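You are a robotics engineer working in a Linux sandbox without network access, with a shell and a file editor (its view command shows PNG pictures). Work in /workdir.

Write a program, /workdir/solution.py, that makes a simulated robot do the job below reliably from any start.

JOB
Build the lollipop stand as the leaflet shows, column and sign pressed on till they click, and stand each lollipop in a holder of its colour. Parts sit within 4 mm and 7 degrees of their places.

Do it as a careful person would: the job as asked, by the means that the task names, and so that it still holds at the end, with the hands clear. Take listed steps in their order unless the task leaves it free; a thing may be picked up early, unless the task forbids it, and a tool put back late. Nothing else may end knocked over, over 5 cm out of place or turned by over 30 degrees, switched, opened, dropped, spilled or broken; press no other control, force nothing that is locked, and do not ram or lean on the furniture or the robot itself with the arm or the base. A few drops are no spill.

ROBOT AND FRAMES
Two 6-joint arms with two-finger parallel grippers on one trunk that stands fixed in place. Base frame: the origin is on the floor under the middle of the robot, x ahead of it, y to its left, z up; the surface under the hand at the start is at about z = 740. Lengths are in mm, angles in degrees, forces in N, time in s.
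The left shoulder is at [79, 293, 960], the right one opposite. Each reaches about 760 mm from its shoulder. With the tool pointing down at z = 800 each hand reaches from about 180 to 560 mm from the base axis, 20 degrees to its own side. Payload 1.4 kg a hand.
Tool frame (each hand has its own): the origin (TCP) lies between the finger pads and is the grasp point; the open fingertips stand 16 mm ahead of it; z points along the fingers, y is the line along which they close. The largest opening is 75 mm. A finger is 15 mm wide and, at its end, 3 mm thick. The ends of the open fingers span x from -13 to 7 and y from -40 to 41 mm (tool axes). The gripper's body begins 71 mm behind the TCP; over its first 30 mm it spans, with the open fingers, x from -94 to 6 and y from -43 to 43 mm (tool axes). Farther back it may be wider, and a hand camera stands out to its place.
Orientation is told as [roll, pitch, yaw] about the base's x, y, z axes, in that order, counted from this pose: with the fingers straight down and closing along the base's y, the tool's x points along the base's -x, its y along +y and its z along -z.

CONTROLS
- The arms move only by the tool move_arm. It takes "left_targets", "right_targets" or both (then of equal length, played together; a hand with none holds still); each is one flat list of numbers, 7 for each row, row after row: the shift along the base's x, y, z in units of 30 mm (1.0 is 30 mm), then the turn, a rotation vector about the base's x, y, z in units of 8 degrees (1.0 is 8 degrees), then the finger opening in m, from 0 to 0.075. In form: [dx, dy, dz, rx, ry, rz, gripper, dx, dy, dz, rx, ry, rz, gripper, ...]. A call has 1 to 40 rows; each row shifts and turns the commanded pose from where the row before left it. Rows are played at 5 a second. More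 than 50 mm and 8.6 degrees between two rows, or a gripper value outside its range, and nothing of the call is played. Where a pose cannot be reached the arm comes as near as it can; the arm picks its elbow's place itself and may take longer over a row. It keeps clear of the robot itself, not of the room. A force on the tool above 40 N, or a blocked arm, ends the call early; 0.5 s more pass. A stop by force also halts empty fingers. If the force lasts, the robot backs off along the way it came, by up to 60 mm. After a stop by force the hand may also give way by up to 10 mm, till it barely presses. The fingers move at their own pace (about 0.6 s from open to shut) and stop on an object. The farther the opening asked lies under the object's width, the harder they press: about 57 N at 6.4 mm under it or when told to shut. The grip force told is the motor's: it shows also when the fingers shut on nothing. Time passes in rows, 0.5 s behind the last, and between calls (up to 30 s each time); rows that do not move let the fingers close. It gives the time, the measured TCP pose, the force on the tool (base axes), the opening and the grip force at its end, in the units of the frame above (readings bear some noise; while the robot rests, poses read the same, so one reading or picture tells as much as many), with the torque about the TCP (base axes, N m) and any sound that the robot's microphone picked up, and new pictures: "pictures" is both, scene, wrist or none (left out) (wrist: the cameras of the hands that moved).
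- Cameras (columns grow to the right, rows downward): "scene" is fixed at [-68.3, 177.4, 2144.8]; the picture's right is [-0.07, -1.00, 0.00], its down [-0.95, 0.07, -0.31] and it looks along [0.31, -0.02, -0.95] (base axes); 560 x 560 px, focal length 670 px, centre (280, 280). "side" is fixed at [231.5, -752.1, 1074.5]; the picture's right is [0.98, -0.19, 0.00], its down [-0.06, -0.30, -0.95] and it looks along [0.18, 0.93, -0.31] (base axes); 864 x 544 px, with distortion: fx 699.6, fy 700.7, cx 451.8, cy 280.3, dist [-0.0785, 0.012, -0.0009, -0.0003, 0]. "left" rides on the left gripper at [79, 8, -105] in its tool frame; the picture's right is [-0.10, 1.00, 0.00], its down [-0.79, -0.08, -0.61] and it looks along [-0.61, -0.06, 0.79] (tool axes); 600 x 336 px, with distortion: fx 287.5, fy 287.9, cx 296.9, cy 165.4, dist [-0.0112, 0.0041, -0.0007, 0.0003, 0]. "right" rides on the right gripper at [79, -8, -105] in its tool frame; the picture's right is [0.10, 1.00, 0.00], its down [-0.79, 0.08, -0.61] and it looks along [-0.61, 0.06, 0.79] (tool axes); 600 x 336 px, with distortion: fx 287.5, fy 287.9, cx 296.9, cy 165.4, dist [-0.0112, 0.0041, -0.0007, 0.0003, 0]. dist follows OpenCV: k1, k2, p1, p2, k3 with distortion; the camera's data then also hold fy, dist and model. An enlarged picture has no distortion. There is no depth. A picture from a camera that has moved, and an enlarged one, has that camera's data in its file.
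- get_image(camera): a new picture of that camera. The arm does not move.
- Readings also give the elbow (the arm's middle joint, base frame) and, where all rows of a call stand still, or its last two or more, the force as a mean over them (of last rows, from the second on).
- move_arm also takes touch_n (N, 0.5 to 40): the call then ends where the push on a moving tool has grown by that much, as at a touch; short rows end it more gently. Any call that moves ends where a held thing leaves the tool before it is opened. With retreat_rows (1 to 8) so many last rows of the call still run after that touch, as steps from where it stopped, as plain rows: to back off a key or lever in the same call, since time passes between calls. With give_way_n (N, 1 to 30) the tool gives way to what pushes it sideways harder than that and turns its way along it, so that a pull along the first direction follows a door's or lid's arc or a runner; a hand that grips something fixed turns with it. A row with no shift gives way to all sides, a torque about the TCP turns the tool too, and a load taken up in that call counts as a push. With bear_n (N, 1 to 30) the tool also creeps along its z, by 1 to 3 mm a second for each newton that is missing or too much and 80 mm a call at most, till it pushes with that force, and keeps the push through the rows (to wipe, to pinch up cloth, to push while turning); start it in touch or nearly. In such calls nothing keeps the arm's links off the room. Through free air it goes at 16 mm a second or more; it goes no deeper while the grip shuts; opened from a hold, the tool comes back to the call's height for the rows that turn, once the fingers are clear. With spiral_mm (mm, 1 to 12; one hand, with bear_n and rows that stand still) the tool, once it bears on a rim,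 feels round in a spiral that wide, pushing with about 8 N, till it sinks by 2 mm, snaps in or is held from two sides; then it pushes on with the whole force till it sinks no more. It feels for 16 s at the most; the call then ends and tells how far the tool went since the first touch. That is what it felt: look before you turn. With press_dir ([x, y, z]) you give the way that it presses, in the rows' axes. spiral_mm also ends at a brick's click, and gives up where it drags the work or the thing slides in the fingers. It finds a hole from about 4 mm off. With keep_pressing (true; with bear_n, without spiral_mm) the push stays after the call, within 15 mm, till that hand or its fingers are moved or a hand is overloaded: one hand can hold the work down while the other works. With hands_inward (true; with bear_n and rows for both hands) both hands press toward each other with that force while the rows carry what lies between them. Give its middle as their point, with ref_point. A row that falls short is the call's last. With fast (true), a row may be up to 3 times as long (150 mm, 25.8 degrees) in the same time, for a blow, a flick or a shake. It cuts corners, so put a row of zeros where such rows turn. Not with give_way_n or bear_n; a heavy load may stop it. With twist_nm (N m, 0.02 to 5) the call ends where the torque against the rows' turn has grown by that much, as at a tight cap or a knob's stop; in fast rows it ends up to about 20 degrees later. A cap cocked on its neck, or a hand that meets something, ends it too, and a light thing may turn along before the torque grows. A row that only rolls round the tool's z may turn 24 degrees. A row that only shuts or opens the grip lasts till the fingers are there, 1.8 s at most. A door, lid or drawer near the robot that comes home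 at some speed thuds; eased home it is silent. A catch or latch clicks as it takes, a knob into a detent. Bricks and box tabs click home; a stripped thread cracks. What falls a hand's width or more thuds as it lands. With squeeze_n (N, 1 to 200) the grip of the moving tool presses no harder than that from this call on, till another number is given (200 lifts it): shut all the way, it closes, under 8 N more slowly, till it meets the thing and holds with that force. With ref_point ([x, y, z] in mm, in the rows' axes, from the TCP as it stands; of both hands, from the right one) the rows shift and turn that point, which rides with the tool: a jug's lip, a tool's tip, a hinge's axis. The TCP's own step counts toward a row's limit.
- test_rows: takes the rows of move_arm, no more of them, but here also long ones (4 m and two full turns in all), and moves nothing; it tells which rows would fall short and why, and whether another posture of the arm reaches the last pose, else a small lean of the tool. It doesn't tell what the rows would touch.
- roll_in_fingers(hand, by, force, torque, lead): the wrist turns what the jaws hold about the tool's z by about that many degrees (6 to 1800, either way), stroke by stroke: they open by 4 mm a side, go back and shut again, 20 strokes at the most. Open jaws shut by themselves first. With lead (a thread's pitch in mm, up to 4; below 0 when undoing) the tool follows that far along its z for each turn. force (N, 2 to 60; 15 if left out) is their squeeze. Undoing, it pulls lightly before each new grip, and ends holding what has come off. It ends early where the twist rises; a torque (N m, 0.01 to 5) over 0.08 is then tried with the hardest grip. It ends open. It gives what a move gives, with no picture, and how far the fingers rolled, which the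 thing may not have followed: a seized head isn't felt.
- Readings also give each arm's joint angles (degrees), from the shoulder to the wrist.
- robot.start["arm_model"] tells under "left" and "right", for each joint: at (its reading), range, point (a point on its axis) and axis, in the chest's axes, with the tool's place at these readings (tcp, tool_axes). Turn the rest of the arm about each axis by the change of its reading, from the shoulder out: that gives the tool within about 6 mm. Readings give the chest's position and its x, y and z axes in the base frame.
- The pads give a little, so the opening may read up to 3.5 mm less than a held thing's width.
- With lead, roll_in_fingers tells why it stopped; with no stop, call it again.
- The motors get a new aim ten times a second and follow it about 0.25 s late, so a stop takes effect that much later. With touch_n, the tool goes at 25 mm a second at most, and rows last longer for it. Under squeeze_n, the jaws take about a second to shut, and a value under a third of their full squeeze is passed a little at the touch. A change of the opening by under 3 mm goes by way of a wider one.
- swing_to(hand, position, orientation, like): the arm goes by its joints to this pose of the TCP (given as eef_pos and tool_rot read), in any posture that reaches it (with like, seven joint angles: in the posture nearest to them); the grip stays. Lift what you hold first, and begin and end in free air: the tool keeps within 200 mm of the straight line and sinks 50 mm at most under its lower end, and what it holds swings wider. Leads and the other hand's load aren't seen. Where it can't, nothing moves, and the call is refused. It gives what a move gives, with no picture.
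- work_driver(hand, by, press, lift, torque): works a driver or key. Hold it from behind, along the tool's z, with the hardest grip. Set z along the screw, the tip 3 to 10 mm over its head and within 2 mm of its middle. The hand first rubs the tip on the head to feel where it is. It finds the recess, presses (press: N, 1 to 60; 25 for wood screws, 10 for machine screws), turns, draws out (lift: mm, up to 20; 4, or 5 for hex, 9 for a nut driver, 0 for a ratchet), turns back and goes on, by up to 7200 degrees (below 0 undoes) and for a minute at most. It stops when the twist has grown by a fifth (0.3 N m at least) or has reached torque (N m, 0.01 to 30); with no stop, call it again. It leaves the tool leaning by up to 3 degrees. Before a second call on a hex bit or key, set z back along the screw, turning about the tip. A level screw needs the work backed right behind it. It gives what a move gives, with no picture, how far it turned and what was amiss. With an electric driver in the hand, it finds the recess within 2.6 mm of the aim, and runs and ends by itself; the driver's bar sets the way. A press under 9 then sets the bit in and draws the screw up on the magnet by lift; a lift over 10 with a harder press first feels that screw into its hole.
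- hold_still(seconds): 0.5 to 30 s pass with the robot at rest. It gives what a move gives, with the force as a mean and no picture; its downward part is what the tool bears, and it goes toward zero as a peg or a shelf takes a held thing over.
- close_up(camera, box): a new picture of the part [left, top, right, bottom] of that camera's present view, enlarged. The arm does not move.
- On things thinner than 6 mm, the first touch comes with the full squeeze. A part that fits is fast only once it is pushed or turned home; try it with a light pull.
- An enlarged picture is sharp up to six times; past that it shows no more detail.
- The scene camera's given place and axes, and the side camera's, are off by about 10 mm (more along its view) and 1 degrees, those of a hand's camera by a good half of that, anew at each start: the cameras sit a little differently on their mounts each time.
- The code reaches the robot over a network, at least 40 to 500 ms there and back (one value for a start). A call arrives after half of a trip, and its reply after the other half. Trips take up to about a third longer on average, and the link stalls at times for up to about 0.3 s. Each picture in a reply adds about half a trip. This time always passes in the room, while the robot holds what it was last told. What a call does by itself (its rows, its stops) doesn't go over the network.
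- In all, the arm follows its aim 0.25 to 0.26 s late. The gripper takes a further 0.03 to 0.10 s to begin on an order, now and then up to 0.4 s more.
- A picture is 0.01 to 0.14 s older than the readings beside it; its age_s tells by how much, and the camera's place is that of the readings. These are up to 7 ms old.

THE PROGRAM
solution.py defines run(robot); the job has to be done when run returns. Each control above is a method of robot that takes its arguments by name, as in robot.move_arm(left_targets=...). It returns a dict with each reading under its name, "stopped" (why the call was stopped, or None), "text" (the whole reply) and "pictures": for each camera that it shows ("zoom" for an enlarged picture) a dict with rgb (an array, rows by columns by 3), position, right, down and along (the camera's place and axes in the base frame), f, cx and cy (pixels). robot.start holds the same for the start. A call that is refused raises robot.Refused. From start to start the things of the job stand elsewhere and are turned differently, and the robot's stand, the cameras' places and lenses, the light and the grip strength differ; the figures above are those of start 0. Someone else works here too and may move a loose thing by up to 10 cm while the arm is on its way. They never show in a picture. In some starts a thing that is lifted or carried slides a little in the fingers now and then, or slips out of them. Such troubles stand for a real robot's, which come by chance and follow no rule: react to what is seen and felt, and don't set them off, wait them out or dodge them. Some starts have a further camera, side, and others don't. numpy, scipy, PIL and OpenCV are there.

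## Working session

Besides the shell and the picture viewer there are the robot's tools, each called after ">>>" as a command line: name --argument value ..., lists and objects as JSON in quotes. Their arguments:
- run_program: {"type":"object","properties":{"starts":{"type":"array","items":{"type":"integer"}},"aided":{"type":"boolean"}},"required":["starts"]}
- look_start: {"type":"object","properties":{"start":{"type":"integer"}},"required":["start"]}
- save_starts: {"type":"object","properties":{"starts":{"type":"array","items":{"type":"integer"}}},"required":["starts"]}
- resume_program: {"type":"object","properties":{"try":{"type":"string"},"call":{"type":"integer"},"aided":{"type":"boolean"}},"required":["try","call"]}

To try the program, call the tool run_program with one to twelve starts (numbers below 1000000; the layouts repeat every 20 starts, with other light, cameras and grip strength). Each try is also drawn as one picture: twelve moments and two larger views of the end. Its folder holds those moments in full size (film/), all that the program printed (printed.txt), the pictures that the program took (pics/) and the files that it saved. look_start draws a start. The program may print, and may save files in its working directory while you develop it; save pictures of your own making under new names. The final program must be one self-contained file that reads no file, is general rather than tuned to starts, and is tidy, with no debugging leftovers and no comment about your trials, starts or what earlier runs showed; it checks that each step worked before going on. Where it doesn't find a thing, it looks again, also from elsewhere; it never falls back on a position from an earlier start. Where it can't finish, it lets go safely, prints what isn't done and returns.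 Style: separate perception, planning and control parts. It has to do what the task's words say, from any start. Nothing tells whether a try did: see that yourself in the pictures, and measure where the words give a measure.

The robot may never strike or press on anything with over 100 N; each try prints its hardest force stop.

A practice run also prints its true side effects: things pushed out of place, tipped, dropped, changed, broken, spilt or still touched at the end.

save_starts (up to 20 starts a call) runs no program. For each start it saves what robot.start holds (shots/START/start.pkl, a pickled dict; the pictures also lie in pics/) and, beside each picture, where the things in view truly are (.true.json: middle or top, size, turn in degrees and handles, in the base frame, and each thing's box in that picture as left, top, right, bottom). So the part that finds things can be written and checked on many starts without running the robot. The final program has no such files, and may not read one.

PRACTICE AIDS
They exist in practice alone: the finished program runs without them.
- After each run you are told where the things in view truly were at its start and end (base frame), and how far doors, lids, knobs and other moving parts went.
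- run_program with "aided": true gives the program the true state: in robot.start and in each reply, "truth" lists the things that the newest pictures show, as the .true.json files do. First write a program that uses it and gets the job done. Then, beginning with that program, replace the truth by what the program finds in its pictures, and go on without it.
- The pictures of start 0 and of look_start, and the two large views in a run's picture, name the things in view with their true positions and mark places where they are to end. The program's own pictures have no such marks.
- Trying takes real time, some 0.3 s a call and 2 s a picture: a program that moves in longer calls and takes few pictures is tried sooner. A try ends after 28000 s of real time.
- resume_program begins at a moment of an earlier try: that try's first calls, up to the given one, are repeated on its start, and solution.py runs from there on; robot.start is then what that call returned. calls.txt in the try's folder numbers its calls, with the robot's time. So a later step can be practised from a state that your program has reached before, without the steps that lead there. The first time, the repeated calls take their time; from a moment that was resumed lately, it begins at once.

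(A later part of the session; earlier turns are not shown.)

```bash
        arm.set_fingers(GRIPS[kind].width + 13)

    def set_down(self, arm, onward):
        """Put the load on a free spot of the table from which it can be taken on."""
        kind, grip = arm.load.kind, GRIPS[arm.load.kind]
        if kind in LOLLIPOPS:
            rest, angle = resting_pose(kind, (0, 0), 0, 0), stick_angle(arm.load.pose)
            reverse = angle < 0
            tilts = {int(np.clip((82 - abs(angle)) * (-1 if reverse else 1) + more, -25, 25)) for more in (0, 15)}
            heading = bearing(-arm.load.pose[:2, 2])
            grasps = [(rest, inverse(rest) @ grasp(rest[:3, 3], arm.load.position, heading, tilt, 2.0))
                      for tilt in tilts]
        else:
            self.eyes.check_load(arm)
            now = Thing(kind, arm.pose @ arm.load.pose)
            rests = [np.eye(4)]
            if is_lying(now):
                lying = resting_pose(kind, (0, 0), 0, 0, True)
                rests.append(nearest_turn(lying, turn("z", -heading_of(now)) @ now.pose))
            grasps = [(rest, inverse(arm.load.pose)) for rest in rests]
        tool, rest = self.planner.resting_place(arm.side, kind, grasps, onward)
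        path = [lifted(tool, height) for height in (18, 12, 8, 5, 2.5, 0.5)]
        if kind in LOLLIPOPS:
            steep = np.degrees(np.arccos((tool @ arm.load.pose)[2, 2]))
            tip, away = apply(rest, (0, 0, -STICK_REACH)), unit(rest[:3, 2] * (1, 1, 0))
            arc = [tip + STICK_REACH * (np.sin(a) * away + np.cos(a) * UP) - rest[:3, 3]
                   for a in np.radians(np.arange(steep, 80, 5))]
            path = [shift(*offset) @ tool for offset in [*(o + 18 * UP for o in arc[:1]), *arc]] + path[2 * bool(arc):]
        self.travel(arm, lifted(path[0], 15))
        self.check_grip(arm)
        arm.sweep(path)
        self.let_go(arm)
        self.world.loose.append(Thing(kind, rest, doubt=2.0))
        self.withdraw(arm)

    # ---- The parts

    def seat_part(self, arm):
        """Bring a held part over its post, lower it on, and press the column and the sign till they click."""
        kind, world = arm.load.kind, self.world
        grip = GRIPS[kind]
        landmarks = {"large tier": [], "column": ["large tier"], "small tier": ["large tier"],
                     "sign": ["small tier"]}[kind]
        self.eyes.check_load(arm)
        tool = self.planner.seating(arm.side, kind, arm.load.pose).tool
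        if tool is None:
            raise Setback(f"the {kind} can't be put in its place as it is held")
        hover = lifted(tool, grip.hover + 6)
        self.travel(arm, self.planner.way_in(arm.side, hover, arm.gap, arm.load, 20))
        self.check_grip(arm)
        self.eyes.check_load(arm, landmarks)

        def goal(height):
            return lifted(nearest_turn(world.seat(kind), arm.pose @ arm.load.pose), height) @ inverse(arm.load.pose)

        for offset in ((0, 0), (0, 0), (1.5, 0), (-1.5, 0), (0, 1.5), (0, -1.5)):
            arm.slide(goal(grip.hover + 5), 8)
            if not self.eyes.check_load(arm, landmarks):
                raise Setback(f"the {kind} is not seen in the fingers")
            foot = arm.load.position
            arm.settle(shift(*offset, 0) @ goal(grip.hover + 2), 0.9, foot)
            arm.slide(shift(*offset, 0) @ goal(grip.hover - 9), 2.5)
            trace_log("!engage", arm.miss(goal(grip.hover - 9), foot))
            if arm.miss(goal(grip.hover - 9), foot)[2] < 4.5:
                break
        else:
            raise Setback(f"the {kind} does not go onto its post")
        arm.slide(goal(-1), 3)
        clicked = arm.heard("click")
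        trace_log("!lowered", arm.miss(goal(0), foot), clicked)
        for force in (4, 8, 13, 19, 26, 33):
            if clicked or (kind in HOLDERS and arm.miss(goal(0), foot)[2] < 1.2):
                break
            arm.press(force, foot)
            clicked = arm.heard("click")
            trace_log("!pressed", force, arm.miss(goal(0), foot), clicked, arm.reading[arm.side + "_wrist_force"])
        arm.press(0, foot)
        if not (clicked or (kind in HOLDERS and arm.miss(goal(0), foot)[2] < 4)):
            arm.slide(goal(grip.hover + 5), 4)
            raise Setback(f"the {kind} does not go home")
        self.calibration.anchor(kind, goal(0) @ arm.load.pose, (0.7, 0.7, 0.7, 0.4, 0.4, 2))
        world.built.append(kind)
        self.let_go(arm)
        self.withdraw(arm)
        if self.look_at(arm, world.part(kind), 220, near=arm.joints):
            trace_log("!seated", self.eyes.check_stand(arm, [kind]), difference(world.seat(kind), nearest_turn(world.part(kind).pose, world.seat(kind))))

    # ---- The lollipops

    def swing_stick(self, arm, angle):
        """Turn the stick about the ball in the fingers to that angle, by pushing it with the other hand."""
        helper, ball = self.arms[other_side(arm.side)], arm.load.position
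        start = stick_angle(arm.load.pose) + 18
        station = self.planner.pivot_station(arm.side, arm.load, start, angle).tool
        if station is None:
            raise Setback("there is no room to turn the lollipop")
        self.travel(arm, station)
        self.check_grip(arm)
        helper.set_fingers(0)

        def pusher(at, back=0.0):
            return pusher_poses(arm.side, arm.pose, ball, at, back)

        self.travel(helper, pusher(start, 55))
        helper.sweep([pusher(start, back) for back in (55, 40, 25, 10, 0, 0)]
                     + [pusher(at) for at in np.linspace(start, angle + 3, int((start - angle) / 6) + 2)]
                     + [pusher(angle + 1.5), pusher(angle), pusher(angle), pusher(angle + 6)]
                     + [pusher(angle + 12, back) for back in (0, 15, 35, 55)])
        arm.load.pose = held_lollipop(ball, angle)
        self.park(helper)

    def stand_lollipop(self, arm, holder):
        """Bring a held lollipop's stick over its holder, lower it in, and let go."""
        kind, world, tier = arm.load.kind, self.world, holder[0]
        depth = GRIPS[kind].hover
        self.swing_stick(arm, self.planner.insertion(arm.side, holder).angle)
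        self.eyes.check_load(arm, spread=20)
        tool = self.planner.insertion(arm.side, holder, arm.load.pose).tool
        if tool is None:
            raise Setback(f"the {kind} lollipop can't be put in its holder as it is held")
        self.travel(arm, lifted(tool, depth + 14))
        self.check_grip(arm)
        self.eyes.check_load(arm, [tier], 14)

        def goal(height):
            upright = world.standing(holder).pose
            place = swung(arm.pose @ arm.load.pose, upright[:3, 2])
            return pose(place[:3, :3], upright[:3, 3] + height * upright[:3, 2]) @ inverse(arm.load.pose)

        for _ in range(6):
            arm.slide(goal(depth + 4), 5)
            if not self.eyes.check_load(arm, [tier]):
                continue
            tip = apply(arm.load.pose, (0, 0, -STICK_REACH))
            if np.linalg.norm(arm.miss(goal(depth + 4), tip)[:2]) > 5:
                continue
            arm.settle(goal(depth + 2), 1.1, tip)
            arm.slide(goal(depth - 6), 2.5)
            miss = arm.miss(goal(depth - 6), tip)
            trace_log("!dip", miss)
            if miss[2] < 3.5 and np.linalg.norm(miss[:2]) < 4.5:
                arm.slide(goal(1.5), 3.5)
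                miss = arm.miss(goal(0), tip)
                trace_log("!down", miss)
                if miss[2] < 6 and np.linalg.norm(miss[:2]) < 5:
                    break
        else:
            arm.slide(goal(depth + 10), 5)
            raise Setback(f"the {kind} lollipop does not go into its holder")
        self.let_go(arm)
        world.filled.append(holder)
        self.calibration.loosen(tier, (0.3, 0.3, 0.05, 0.05, 0.05, 0.6))
        self.withdraw(arm)
        if not self.eyes.stands(arm, holder):
            world.filled.remove(holder)
            raise Setback(f"the {kind} lollipop does not stand in its holder")

    # ---- The whole

    def advance(self):
        """Put the next thing in its place, or at least bring it nearer."""
        kind = self.world.remaining()[0]
        if not any(thing.kind == kind for thing in self.world.loose):
            raise Setback(f"the {kind} was not found")
        if kind in LOLLIPOPS:
            thing, holder, onward = self.planner.next_lollipop(kind)
        else:
            thing = next(thing for thing in self.world.loose if thing.kind == kind)
            holder, onward = None, dict.fromkeys(SIDES, 0.0)
        trace_log("!==== next", kind, thing.position, holder, onward)
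        arm, direct = self.take(thing, onward)
        if not direct:
            self.set_down(arm, onward)
        elif holder:
            self.stand_lollipop(arm, holder)
        else:
            self.seat_part(arm)

    def free_hands(self):
        for arm in self.arms.values():
            if arm.load and not arm.holds(arm.load.kind):
                arm.load = None
            if not arm.load and Space(arm.body, self.world.obstacles()).clearance(arm.joints)[0] < 12:
                arm.set_fingers(max(arm.opening, min(arm.gap + 10, 75)))
                self.withdraw(arm)
        for arm in self.arms.values():
            if arm.load:
                self.set_down(self.use(arm.side), dict.fromkeys(SIDES, 0.0))

    def build(self):
        tries, unsure = Counter(), True
        while self.world.remaining():
            tries[len(self.world.remaining())] += 1
            if tries[len(self.world.remaining())] > self.PATIENCE:
                return
            try:
                if unsure:
                    self.free_hands()
                    self.survey()
                for side in set(SIDES) - self.studied:
                    self.calibrate(side)
                self.advance()
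                self.park()
                unsure = not self.eyes.unchanged()
            except Setback as setback:
                trace_log("!SETBACK", setback)
                unsure = True

E
cat > dev/main.py <<'E'
def run(robot):
    R=Recorder(robot);t0=_tm.time();job=Job(R)
    job.PATIENCE=4
    try: job.build()
    except Exception: _tb.print_exc()
    R.save()
    sb=[a[0] for t,n,a in _TRACE if t=='!SETBACK']
    print('.'*2600);print('remaining',job.world.remaining(),'setbacks',len(sb),'real',int(_tm.time()-t0))
E
sed -i 's/for side in set(SIDES) - self.studied:/for side in sorted({*SIDES} - self.studied):/' dev/parts/50_job.py
dev/build.sh dev/main.py; python3 -c "import solution"; wc solution.py
```

```text
  2171  12038 105956 solution.py
```

```bash
cd /workdir && ls -la . dev dev/parts dev/x && wc -l dev/parts/*.py && cat dev/build.sh dev/main.py dev/rec.py dev/dv.py
```

```text
.:
total 140
drwxr-xr-x  8 agent agent   4096 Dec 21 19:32 .
drwxr-xr-x 22 root  root    4096 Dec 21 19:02 ..
drwxr-xr-x  4 agent agent   4096 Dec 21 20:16 dev
drwxr-xr-x  2 agent agent   4096 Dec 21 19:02 pics
drwxr-xr-x 11 agent agent   4096 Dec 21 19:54 runs
drwxr-xr-x 22 agent agent   4096 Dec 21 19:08 shots
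-rw-r--r--  1 agent agent 105956 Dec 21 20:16 solution.py
drwxr-xr-x  3 agent agent   4096 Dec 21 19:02 start0
drwxr-xr-x  2 agent agent   4096 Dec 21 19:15 view

dev:
total 21612
drwxr-xr-x 4 agent agent     4096 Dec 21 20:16 .
drwxr-xr-x 8 agent agent     4096 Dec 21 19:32 ..
-rw-r--r-- 1 agent agent     3858 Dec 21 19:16 base0.py
-rw-r--r-- 1 agent agent     3828 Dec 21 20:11 bases.pkl
-rwxr-xr-x 1 agent agent      241 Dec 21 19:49 build.sh
-rw-r--r-- 1 agent agent 21956608 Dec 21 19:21 cal1.pkl
-rw-r--r-- 1 agent agent      969 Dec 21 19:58 cal1x.pkl
-rw-r--r-- 1 agent agent     1854 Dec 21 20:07 dv.py
-rw-r--r-- 1 agent agent     7107 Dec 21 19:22 fit0.py
-rw-r--r-- 1 agent agent     1281 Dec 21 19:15 kin0.py
-rw-r--r-- 1 agent agent   105645 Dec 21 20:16 lib.py
-rw-r--r-- 1 agent agent      311 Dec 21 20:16 main.py
-rw-r--r-- 1 agent agent      567 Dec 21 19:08 mont.py
drwxr-xr-x 2 agent agent     4096 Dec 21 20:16 parts
-rw-r--r-- 1 agent agent     1149 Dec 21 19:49 rec.py
-rw-r--r-- 1 agent agent      719 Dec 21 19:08 sum.py
drwxr-xr-x 2 agent agent     4096 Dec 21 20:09 x

dev/parts:
total 124
drwxr-xr-x 2 agent agent  4096 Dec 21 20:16 .
drwxr-xr-x 4 agent agent  4096 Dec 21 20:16 ..
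-rw-r--r-- 1 agent agent 16467 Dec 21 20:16 10_geometry.py
-rw-r--r-- 1 agent agent 22837 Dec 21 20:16 20_perception.py
-rw-r--r-- 1 agent agent  4392 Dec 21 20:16 25_calibration.py
-rw-r--r-- 1 agent agent 14996 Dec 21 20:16 28_world.py
-rw-r--r-- 1 agent agent 21630 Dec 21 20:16 30_planning.py
-rw-r--r-- 1 agent agent  7857 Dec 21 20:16 40_control.py
-rw-r--r-- 1 agent agent 16317 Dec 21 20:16 50_job.py

dev/x:
total 76
drwxr-xr-x 2 agent agent 4096 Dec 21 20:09 .
drwxr-xr-x 4 agent agent 4096 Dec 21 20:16 ..
-rw-r--r-- 1 agent agent 1052 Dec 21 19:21 a1.py
-rw-r--r-- 1 agent agent 1799 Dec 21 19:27 a2.py
-rw-r--r-- 1 agent agent 2535 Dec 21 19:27 a3.py
-rw-r--r-- 1 agent agent 1958 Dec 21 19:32 a4.py
-rw-r--r-- 1 agent agent  915 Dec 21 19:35 bar.py
-rw-r--r-- 1 agent agent 1540 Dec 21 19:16 e1.py
-rw-r--r-- 1 agent agent 1928 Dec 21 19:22 e2.py
-rw-r--r-- 1 agent agent 1892 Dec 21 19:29 e3.py
-rw-r--r-- 1 agent agent 2744 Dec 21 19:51 e4.py
-rw-r--r-- 1 agent agent 2719 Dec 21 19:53 e5.py
-rw-r--r-- 1 agent agent 1115 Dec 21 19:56 f1.py
-rw-r--r-- 1 agent agent 1351 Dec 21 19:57 f2.py
-rw-r--r-- 1 agent agent  604 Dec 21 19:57 f3.py
-rw-r--r-- 1 agent agent 1332 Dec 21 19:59 f4.py
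-rw-r--r-- 1 agent agent 1772 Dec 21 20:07 t1.py
-rw-r--r-- 1 agent agent  991 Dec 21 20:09 t2.py
-rw-r--r-- 1 agent agent  358 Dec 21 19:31 v.py
   404 dev/parts/10_geometry.py
   434 dev/parts/20_perception.py
    93 dev/parts/25_calibration.py
   279 dev/parts/28_world.py
   410 dev/parts/30_planning.py
   171 dev/parts/40_control.py
   345 dev/parts/50_job.py
  2136 total
#!/bin/bash
# usage: build.sh [extra.py|lib]  -> solution.py (dev build with recorder); always refreshes dev/lib.py
cd /workdir; cat dev/parts/*.py dev/rec.py > dev/lib.py
if [ "$1" = lib ]; then exit 0; fi
cat dev/lib.py "$@" > solution.py
def run(robot):
    R=Recorder(robot);t0=_tm.time();job=Job(R)
    job.PATIENCE=4
    try: job.build()
    except Exception: _tb.print_exc()
    R.save()
    sb=[a[0] for t,n,a in _TRACE if t=='!SETBACK']
    print('.'*2600);print('remaining',job.world.remaining(),'setbacks',len(sb),'real',int(_tm.time()-t0))

# ---- dev only ----
import pickle as _pk, time as _tm, traceback as _tb
np.set_printoptions(precision=2, suppress=True, linewidth=220)
_TRACE = []
def trace_log(tag, *a):
    _TRACE.append((tag, len(_REC.log) if _REC else 0, a))
    if tag.startswith('!'): print(len(_REC.log) if _REC else 0, tag[1:], *[np.round(x, 2) if isinstance(x, (float, np.ndarray)) else x for x in a])
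_REC = None
def _pack(r):
    r = dict(r)
    if r.get('pictures'):
        r['pictures'] = {k: {**p, 'rgb': cv2.imencode('.png', p['rgb'])[1]} for k, p in r['pictures'].items()}
    return r
class Recorder:
    def __init__(s, robot):
        global _REC; _REC = s
        s.robot = robot; s.start = robot.start; s.Refused = robot.Refused; s.log = []; s.first = _pack(robot.start)
    def __getattr__(s, name):
        def call(**kw):
            try: r = getattr(s.robot, name)(**kw)
            except s.Refused as e:
                s.log.append((name, kw, {'refused': str(e)})); raise
            s.log.append((name, kw, _pack(r))); return r
        return call
    def save(s):
        _pk.dump(dict(start=s.first, log=s.log, trace=_TRACE), open('log.pkl', 'wb'))
import sys,pickle,json,time,glob; sys.path.insert(0,'/workdir/dev')
from lib import *
np.set_printoptions(precision=2,suppress=True,linewidth=200)
KIND={'cherry lollipop':'red','apple lollipop':'green','grape lollipop':'purple','large stand tier':'large tier','small stand tier':'small tier','stand column':'column','stand sign':'sign'}
def true_things(T):
    out=[]
    for t in T:
        k=KIND[t['name']];c=np.array(t['centre'])
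        if k in LOLLIPOPS:
            h=t['yaw']+90;th=Thing(k,resting_pose(k,c[:2]+33.7*np.array([np.cos(np.radians(h)),np.sin(np.radians(h))]),h,740))
        else: th=Thing(k,resting_pose(k,c,t['yaw'],740))
        th.box=t.get('box');out.append(th)
    return out
def draw(view,things,k=1,im=None,col=(0,255,255),others=()):
    if im is None: im=cv2.resize(np.clip(view.image,0,255).astype(np.uint8),None,fx=k,fy=k,interpolation=cv2.INTER_CUBIC)
    for t in things:
        for s in t.solids:
            if s.colour is None and t.kind in LOLLIPOPS: continue
            sh=s.shown;s.shown=None
            P,_=visible_outline(t,s,view,[o for o in [*things,*others] if o is not t],3/k);s.shown=sh
            for p in view.pixels(apply(t.pose,P)):
                x,y=np.round((p+.5)*k-.5).astype(int);im[y,x]=col
    return im
def mont(ims,cols,name='/workdir/view/a.png',scale=1):
    h=max(i.shape[0] for i in ims);w=max(i.shape[1] for i in ims);n=-(-len(ims)//cols);M=np.zeros((n*h,cols*w,3),np.uint8)
    for k,i in enumerate(ims): M[k//cols*h:k//cols*h+i.shape[0],k%cols*w:k%cols*w+i.shape[1]]=i
    cv2.imwrite(name,cv2.resize(M,None,fx=scale,fy=scale,interpolation=cv2.INTER_AREA)[...,::-1])
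def unpack(r):
    r=dict(r)
    if r.get('pictures'): r['pictures']={k:{**p,'rgb':cv2.imdecode(p['rgb'],1)} for k,p in r['pictures'].items()}
    return r
def load(d): return pickle.load(open(d+'/log.pkl','rb'))
```

```bash
cd /workdir && cat dev/parts/00*.py dev/parts/10_geometry.py
```

```text
"""Build the lollipop stand in the order of the leaflet.

The file has five parts: geometry and models, perception, planning, control, and the job.
Lengths are in mm and angles in degrees. A pose is a 4 x 4 matrix in the base frame, and
poses and joint angles are true ones (as calibrated by the hand cameras) unless called "read".
"""
import itertools
from collections import Counter, namedtuple

import cv2
import numpy as np
from scipy.ndimage import gaussian_filter1d, maximum_filter
from scipy.optimize import least_squares, linear_sum_assignment
from scipy.sparse.csgraph import dijkstra
from scipy.spatial import ConvexHull
from scipy.spatial.distance import cdist
from scipy.spatial.transform import Rotation

SIDES = ("left", "right")


class Setback(Exception):
    """A step did not go as planned; the job looks again and repeats it."""


# ======================================================================================
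# Geometry and models
# ======================================================================================

def rotation(vector):
    return Rotation.from_rotvec(vector, degrees=True).as_matrix()


def rotation_vector(matrix):
    return Rotation.from_matrix(matrix).as_rotvec(degrees=True)


def pose(matrix=None, position=(0, 0, 0)):
    result = np.eye(4)
    if matrix is not None:
        result[:3, :3] = matrix
    result[:3, 3] = position
    return result


def shift(*position):
    return pose(None, position)


def turn(axis, angle):
    """Pose (or array of poses) turned about the axis "x", "y" or "z"."""
    i, j = {"x": (1, 2), "y": (2, 0), "z": (0, 1)}[axis]
    angle = np.radians(angle)
    result = np.tile(np.eye(4), np.shape(angle) + (1, 1))
    result[..., i, i] = result[..., j, j] = np.cos(angle)
    result[..., j, i] = np.sin(angle)
    result[..., i, j] = -np.sin(angle)
    return result


def inverse(poses):
    return np.linalg.inv(poses)


def apply(poses, points):
    """Points (3 or n x 3) taken through one pose, or n x 3 points through many poses."""
    moved = np.asarray(points, float) @ np.swapaxes(poses[..., :3, :3], -1, -2)
    return moved + (poses[:3, 3] if poses.ndim == 2 else poses[..., None, :3, 3])


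def nudged(start, change):
    """A pose shifted by change[:3] and turned by change[3:], both in its own axes."""
    return start @ pose(rotation(change[3:6]), change[:3])


def difference(start, end):
    """The change that nudges start into end."""
    between = inverse(start) @ end
    return np.r_[between[:3, 3], rotation_vector(between[:3, :3])]


def unit(vectors):
    return vectors / np.linalg.norm(vectors, axis=-1, keepdims=True)


def bearing(vector):
    return np.degrees(np.arctan2(vector[1], vector[0]))


def angle_between(a, b):
    return np.degrees(np.arccos(np.clip(unit(np.asarray(a)) @ unit(np.asarray(b)), -1, 1)))


def wrapped(angle, period=360):
    return (angle + period / 2) % period - period / 2


def swung(start, axis):
    """The pose turned the shortest way, about its origin, till its z lies along axis."""
    normal = np.cross(start[:3, 2], axis)
    size = np.linalg.norm(normal)
    swing = normal / size * angle_between(start[:3, 2], axis) if size > 1e-9 else np.zeros(3)
    return pose(rotation(swing) @ start[:3, :3], start[:3, 3])


def nearest_turn(square, like):
    """The pose of a square thing, turned by quarter turns about its z to come nearest to another."""
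    turns = square @ turn("z", np.arange(0, 360, 90))
    return turns[(turns[:, :3, 0] @ like[:3, 0]).argmax()]


def lifted(place, height):
    return shift(0, 0, height) @ place


UP = np.array([0.0, 0.0, 1.0])
TOOL_DOWN = pose(np.diag([-1.0, 1.0, -1.0]))


def tool_pose(position, azimuth=0.0, tilt=0.0):
    """The tool pointing down, then tilted to point toward the azimuth."""
    return shift(*position) @ turn("z", azimuth) @ turn("y", -tilt) @ TOOL_DOWN


# ---- The arms ------------------------------------------------------------------------

class Kinematics:
    """One arm. Its joints are yaw, three pitches, wrist yaw and roll; at zero it points ahead."""

    AXES = "zyyyzx"
    LINKS = ((0, 0, 0), (20, 0, 0), (0, 0, 264), (245, 0, 60), (74, 0, 0), (0, 0, 0))
    TOOL = pose([[0, 0, 1], [0, 1, 0], [-1, 0, 0]], (166.3, 0, -44))
    MASSES = ((1, (0, 0, 132), 1.5), (2, (122, 0, 40), 1.0), (3, (50, 0, 10), 0.5),
              (4, (10, 0, 0), 0.4), (5, (80, 0, 0), 0.7))
    HIGH = np.array([148, 118, 85, 88, 88, 118.0])
    LOW = -np.array([148, 88, 88, 88, 88, 118.0])

    def __init__(self, side):
        self.outward = 1 if side == "left" else -1
        self.root = np.array([60, 300 * self.outward, 960.0])

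    def frames(self, joints):
        """Frames of the six joints and of the tool, for one posture or many."""
        joints = np.asarray(joints, float)
        frames, frame = [], shift(*self.root)
        for k, (axis, link) in enumerate(zip(self.AXES, self.LINKS)):
            frame = frame @ shift(*link) @ turn(axis, joints[..., k])
            frames.append(frame)
        return frames + [frame @ self.TOOL]

    def forward(self, joints):
        return self.frames(joints)[-1]

    def solve(self, poses):
        """Joint angles for tool poses, and by how many degrees they keep within the arm's range."""
        flange = poses @ inverse(self.TOOL)
        wrist = flange[..., :3, 3] - self.root
        yaw = np.degrees(np.arctan2(wrist[..., 1], wrist[..., 0]))
        axes = turn("z", -yaw) @ flange
        pitch = np.arctan2(-axes[..., 2, 0], axes[..., 0, 0])
        wrist_yaw = np.degrees(np.arcsin(np.clip(axes[..., 1, 0], -1, 1)))
        roll = np.degrees(np.arctan2(-axes[..., 1, 2], axes[..., 1, 1]))
        out = np.hypot(wrist[..., 0], wrist[..., 1]) - 20 - 74 * np.cos(pitch)
        up = wrist[..., 2] + 74 * np.sin(pitch)
        upper, fore, reach = 264, np.hypot(245, 60), np.hypot(out, up)
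        cosine = (upper ** 2 + reach ** 2 - fore ** 2) / (2 * upper * reach)
        lift = np.arctan2(up, out) + np.arccos(np.clip(cosine, -1, 1))
        slope = np.arctan2(up - upper * np.sin(lift), out - upper * np.cos(lift))
        shoulder = 90 - np.degrees(lift)
        forearm = np.degrees(np.arctan2(60, 245) - slope)
        joints = np.stack([yaw, shoulder, forearm - shoulder, np.degrees(pitch) - forearm,
                           wrist_yaw, roll], axis=-1)
        room = np.minimum(joints - self.LOW, self.HIGH - joints).min(axis=-1)
        return joints, np.minimum(room, (upper + fore - 3 - reach) / 2)

    def joint_lines(self, joints):
        """Direction of each joint's axis, and a point on it."""
        frames = self.frames(joints)
        directions = [frame[:3, "xyz".index(axis)] for frame, axis in zip(frames, self.AXES)]
        return np.array(directions), np.array([frame[:3, 3] for frame in frames[:6]])

    def gravity_torques(self, joints):
        frames = self.frames(joints)
        torques = np.zeros(np.shape(joints))
        for link, centre, mass in self.MASSES:
            place = (frames[link] @ np.r_[centre, 1.0])[..., :3]
            for k in range(1, link + 1):
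                moment = np.cross(place - frames[k][..., :3, 3], [0, 0, -0.00981 * mass])
                torques[..., k] += (moment * frames[k][..., :3, "xyz".index(self.AXES[k])]).sum(-1)
        return torques


ARMS = {side: Kinematics(side) for side in SIDES}


# ---- Shapes --------------------------------------------------------------------------

class Solid:
    """A convex piece of a thing: its corners, bounding planes and colour.

    shown(points, eye), if given, tells which outline points are crisp in a picture.
    """

    def __init__(self, points, colour=None, coarse=None, shown=None):
        self.points = np.asarray(points, float)
        self.colour = colour
        self.shown = shown
        hull = ConvexHull(self.points if coarse is None else coarse)
        self.planes = np.unique(hull.equations.round(3), axis=0)
        self.low, self.high = self.points.min(0), self.points.max(0)
        self.centre = (self.low + self.high) / 2
        self.radius = np.linalg.norm(self.points - self.centre, axis=1).max()

    def distance(self, points):
        """A lower bound on how far points lie outside; negative inside."""
        off_box = np.linalg.norm(points - np.clip(points, self.low, self.high), axis=1)
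        off_planes = (points @ self.planes[:, :3].T + self.planes[:, 3]).max(axis=1)
        return np.where(off_box > 0, np.maximum(off_box, off_planes), off_planes)

    def hides(self, points, eye):
        """Whether the solid lies between each point and the eye."""
        rays = eye - points
        lengths = np.linalg.norm(rays, axis=1)
        heights = points @ self.planes[:, :3].T + self.planes[:, 3]
        rates = (rays / lengths[:, None]) @ self.planes[:, :3].T
        crossings = -heights / np.where(np.abs(rates) < 1e-9, 1e-9, rates)
        enter = np.where(rates < -1e-9, crossings, 1.0).max(axis=1)
        leave = np.where(rates >= -1e-9, crossings, np.inf).min(axis=1)
        return np.maximum(enter, 1.0) < np.minimum(leave, lengths)


def rings(profile, corners, centre=(0, 0), phase=0):
    angles = np.radians(phase + np.arange(corners) * 360 / corners)
    return np.array([[centre[0] + r * np.cos(a), centre[1] + r * np.sin(a), z]
                     for r, z in profile for a in angles])


def round_solid(profile, colour, centre=(0, 0), corners=48, shown=None):
    """A solid of revolution from (radius, height) pairs."""
    stride = max(1, len(profile) // 7)
    coarse = rings(profile[:-1:stride] + profile[-1:], 16, centre)
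    return Solid(rings(profile, corners, centre), colour, coarse, shown)


def square_solid(profile, colour):
    """A square solid from (half width, height) pairs."""
    return Solid(rings([(half * np.sqrt(2), z) for half, z in profile], 4, phase=45), colour)


def box_solid(xs, ys, zs):
    return Solid(list(itertools.product(xs, ys, zs)))


def disc_profile(radius, bottom, top, fillet):
    angles = np.radians([0, 30, 60, 90])
    return [(radius, bottom)] + [(radius - fillet * (1 - np.cos(a)), top - fillet * (1 - np.sin(a)))
                                 for a in angles]


def post_solid(bottom):
    top = bottom + POST_HEIGHT
    return square_solid([(11, bottom), (11, top - 3.3), (8.8, top)], "white")


def far_rim(points, eye):
    return (points[:, :2] * (eye[:2] - points[:, :2])).sum(axis=1) < 0


def tier_solids(radius, holders):
    solids = [round_solid(disc_profile(radius, 0, TIER_DISC, 2.2), "white", corners=96, shown=far_rim),
              square_solid([(17, TIER_DISC), (17, TIER_HEIGHT)], "white")]
    return solids + [round_solid([(7.55, TIER_DISC), (7.55, TIER_HEIGHT)], colour, centre, 32)
                     for colour, centre in holders]


def lollipop_solids(colour):
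    """The origin is the middle of the ball, and the stick points along -z."""
    latitudes = np.radians(np.arange(-87, 88, 6))
    ball = [(WRAPPER_RADIUS * np.cos(a), WRAPPER_RADIUS * np.sin(a)) for a in latitudes]
    stick = [(STICK_RADIUS - 0.7, -STICK_REACH), (STICK_RADIUS, 0.7 - STICK_REACH), (STICK_RADIUS, -12)]
    return [round_solid(ball, colour, shown=lambda points, eye: points[:, 2] > -3),
            round_solid(stick, "white", corners=16, shown=lambda points, eye: points[:, 2] < -27),
            round_solid([(4, -22), (9, -9)], None, corners=16)]


def ring_of_holders(radius, colours):
    return [(colour, (radius * np.cos(np.pi * k / 4), radius * np.sin(np.pi * k / 4)))
            for k, colour in enumerate(colours * 4) if colour]


TABLE_HEIGHT = 740.0
BASE_HEIGHT, POST_HEIGHT, COLUMN_BODY = 16.0, 42.0, 90.0
TIER_DISC, TIER_HEIGHT, HOLDER_FLOOR = 6.0, 24.0, 6.0
BALL_RADIUS, WRAPPER_RADIUS, STICK_RADIUS, STICK_REACH = 12.5, 13.1, 2.25, 80.5
LOLLIPOPS = ("red", "green", "purple")
STEPS = ("large tier", "column", "red", "green", "small tier", "purple", "sign")
PARTS = ("large tier", "column", "small tier", "sign")
HOLDERS = {"large tier": ring_of_holders(73, ["red", "green"]),
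           "small tier": ring_of_holders(40, [None, "purple"])}
SEAT_HEIGHTS = {"large tier": BASE_HEIGHT,
                "column": BASE_HEIGHT + TIER_HEIGHT,
                "small tier": BASE_HEIGHT + TIER_HEIGHT + COLUMN_BODY,
                "sign": BASE_HEIGHT + 2 * TIER_HEIGHT + COLUMN_BODY}
SOLIDS = {
    "base": [round_solid(disc_profile(78, 0, BASE_HEIGHT, 3), "dark", corners=96), post_solid(BASE_HEIGHT)],
    "large tier": tier_solids(85, HOLDERS["large tier"]),
    "small tier": tier_solids(52, HOLDERS["small tier"]),
    "column": [square_solid([(17, 0), (17, COLUMN_BODY)], "yellow"), post_solid(COLUMN_BODY)],
    "sign": [square_solid([(17, 0), (17, 25)], "red"),
             round_solid([(9, 25), (9, 84)], "red", corners=32),
             round_solid(disc_profile(23, 84, 124, 2.2), "printed")],
    **{colour: lollipop_solids(colour) for colour in LOLLIPOPS},
}


class Thing:
    """A thing of some kind (a key of SOLIDS) at a pose that may be off by doubt.

    pixel is where the scene camera showed it, as long as only that camera has seen it;
    tracked tells that it serves the calibration as a landmark.
    """

    def __init__(self, kind, place, solids=None, doubt=0.0):
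        self.kind = kind
        self.pose = place
        self.solids = solids or SOLIDS[kind]
        self.doubt = doubt
        self.pixel = None
        self.tracked = False

    @property
    def position(self):
        return self.pose[:3, 3]

    @property
    def middle(self):
        return apply(self.pose, (0, 0, 62 if self.kind in ("column", "sign") else 0 if self.kind in LOLLIPOPS else 12))

    def hides(self, points, eye, skip=None):
        back = inverse(self.pose)
        points, eye = apply(back, points), apply(back, eye)
        hidden = np.zeros(len(points), bool)
        rays = unit(eye - points)
        for solid in self.solids:
            near = np.linalg.norm(np.cross(solid.centre - points, rays), axis=1) < solid.radius
            if solid is not skip and near.any():
                hidden[near] |= solid.hides(points[near], eye)
        return hidden

    def distance(self, points, radii, within):
        """How far spheres keep off the thing; distances over `within` are not told apart."""
        points = apply(inverse(self.pose), points)
        result = np.full(len(points), float(within))
        extent = max(np.linalg.norm(solid.centre) + solid.radius for solid in self.solids)
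        close = np.flatnonzero(np.linalg.norm(points, axis=1) - radii < extent + within)
        for solid in self.solids if len(close) else ():
            near = close[np.linalg.norm(points[close] - solid.centre, axis=1) - radii[close] < solid.radius + within]
            result[near] = np.minimum(result[near], solid.distance(points[near]) - radii[near])
        return result


def finger_thickness(z):
    return np.interp(z, [-52, -14, 16], [22, 8, 3])


def finger_solid(outline):
    """A piece of the finger on the +y side, its pad at y = 0, from (x, z) corners."""
    return Solid([(x, y, z) for x, z in outline for y in (0, finger_thickness(z))])


FINGER = [finger_solid([(6.5, 16), (-5, 16), (-36, -14), (6.5, -14)]),
          finger_solid([(6.5, -14), (-36, -14), (-48, -26), (-48, -57), (6.5, -57)]),
          finger_solid([(-48, -26), (-92, -46), (-92, -57), (-48, -57)])]
PALM = [box_solid((-94, 7), (-43, 43), (-88, -57))]
FINGERTIP = np.array([5.5, 1.5, 15.5])


def hand_things(tool, opening):
    """The fingers and the palm, as things that can hide others from a camera."""
    mirror = pose(np.diag([1.0, -1.0, 1.0]))
    finger = shift(0, opening / 2, 0)
    return [Thing("finger", tool @ finger, FINGER), Thing("finger", tool @ mirror @ finger, FINGER),
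            Thing("palm", tool, PALM)]


def resting_pose(kind, xy, heading, table, lying=False):
    """A thing at rest on the table; a lying one has its top toward the heading."""
    place = shift(xy[0], xy[1], table) @ turn("z", heading)
    if kind in LOLLIPOPS:
        slope = np.degrees(np.arcsin((BALL_RADIUS - STICK_RADIUS) / STICK_REACH))
        return place @ shift(0, 0, BALL_RADIUS) @ turn("y", 90 - slope)
    if lying:
        slope = 4.1 if kind == "sign" else 0.0
        return place @ shift(-62, 0, 17) @ turn("y", 90 - slope)
    return place


def is_lying(thing):
    return thing.pose[2, 2] < 0.7


def heading_of(thing):
    return bearing(thing.pose[:3, 2] if is_lying(thing) else thing.pose[:3, 0])
cat: 'dev/parts/00*.py': No such file or directory
```

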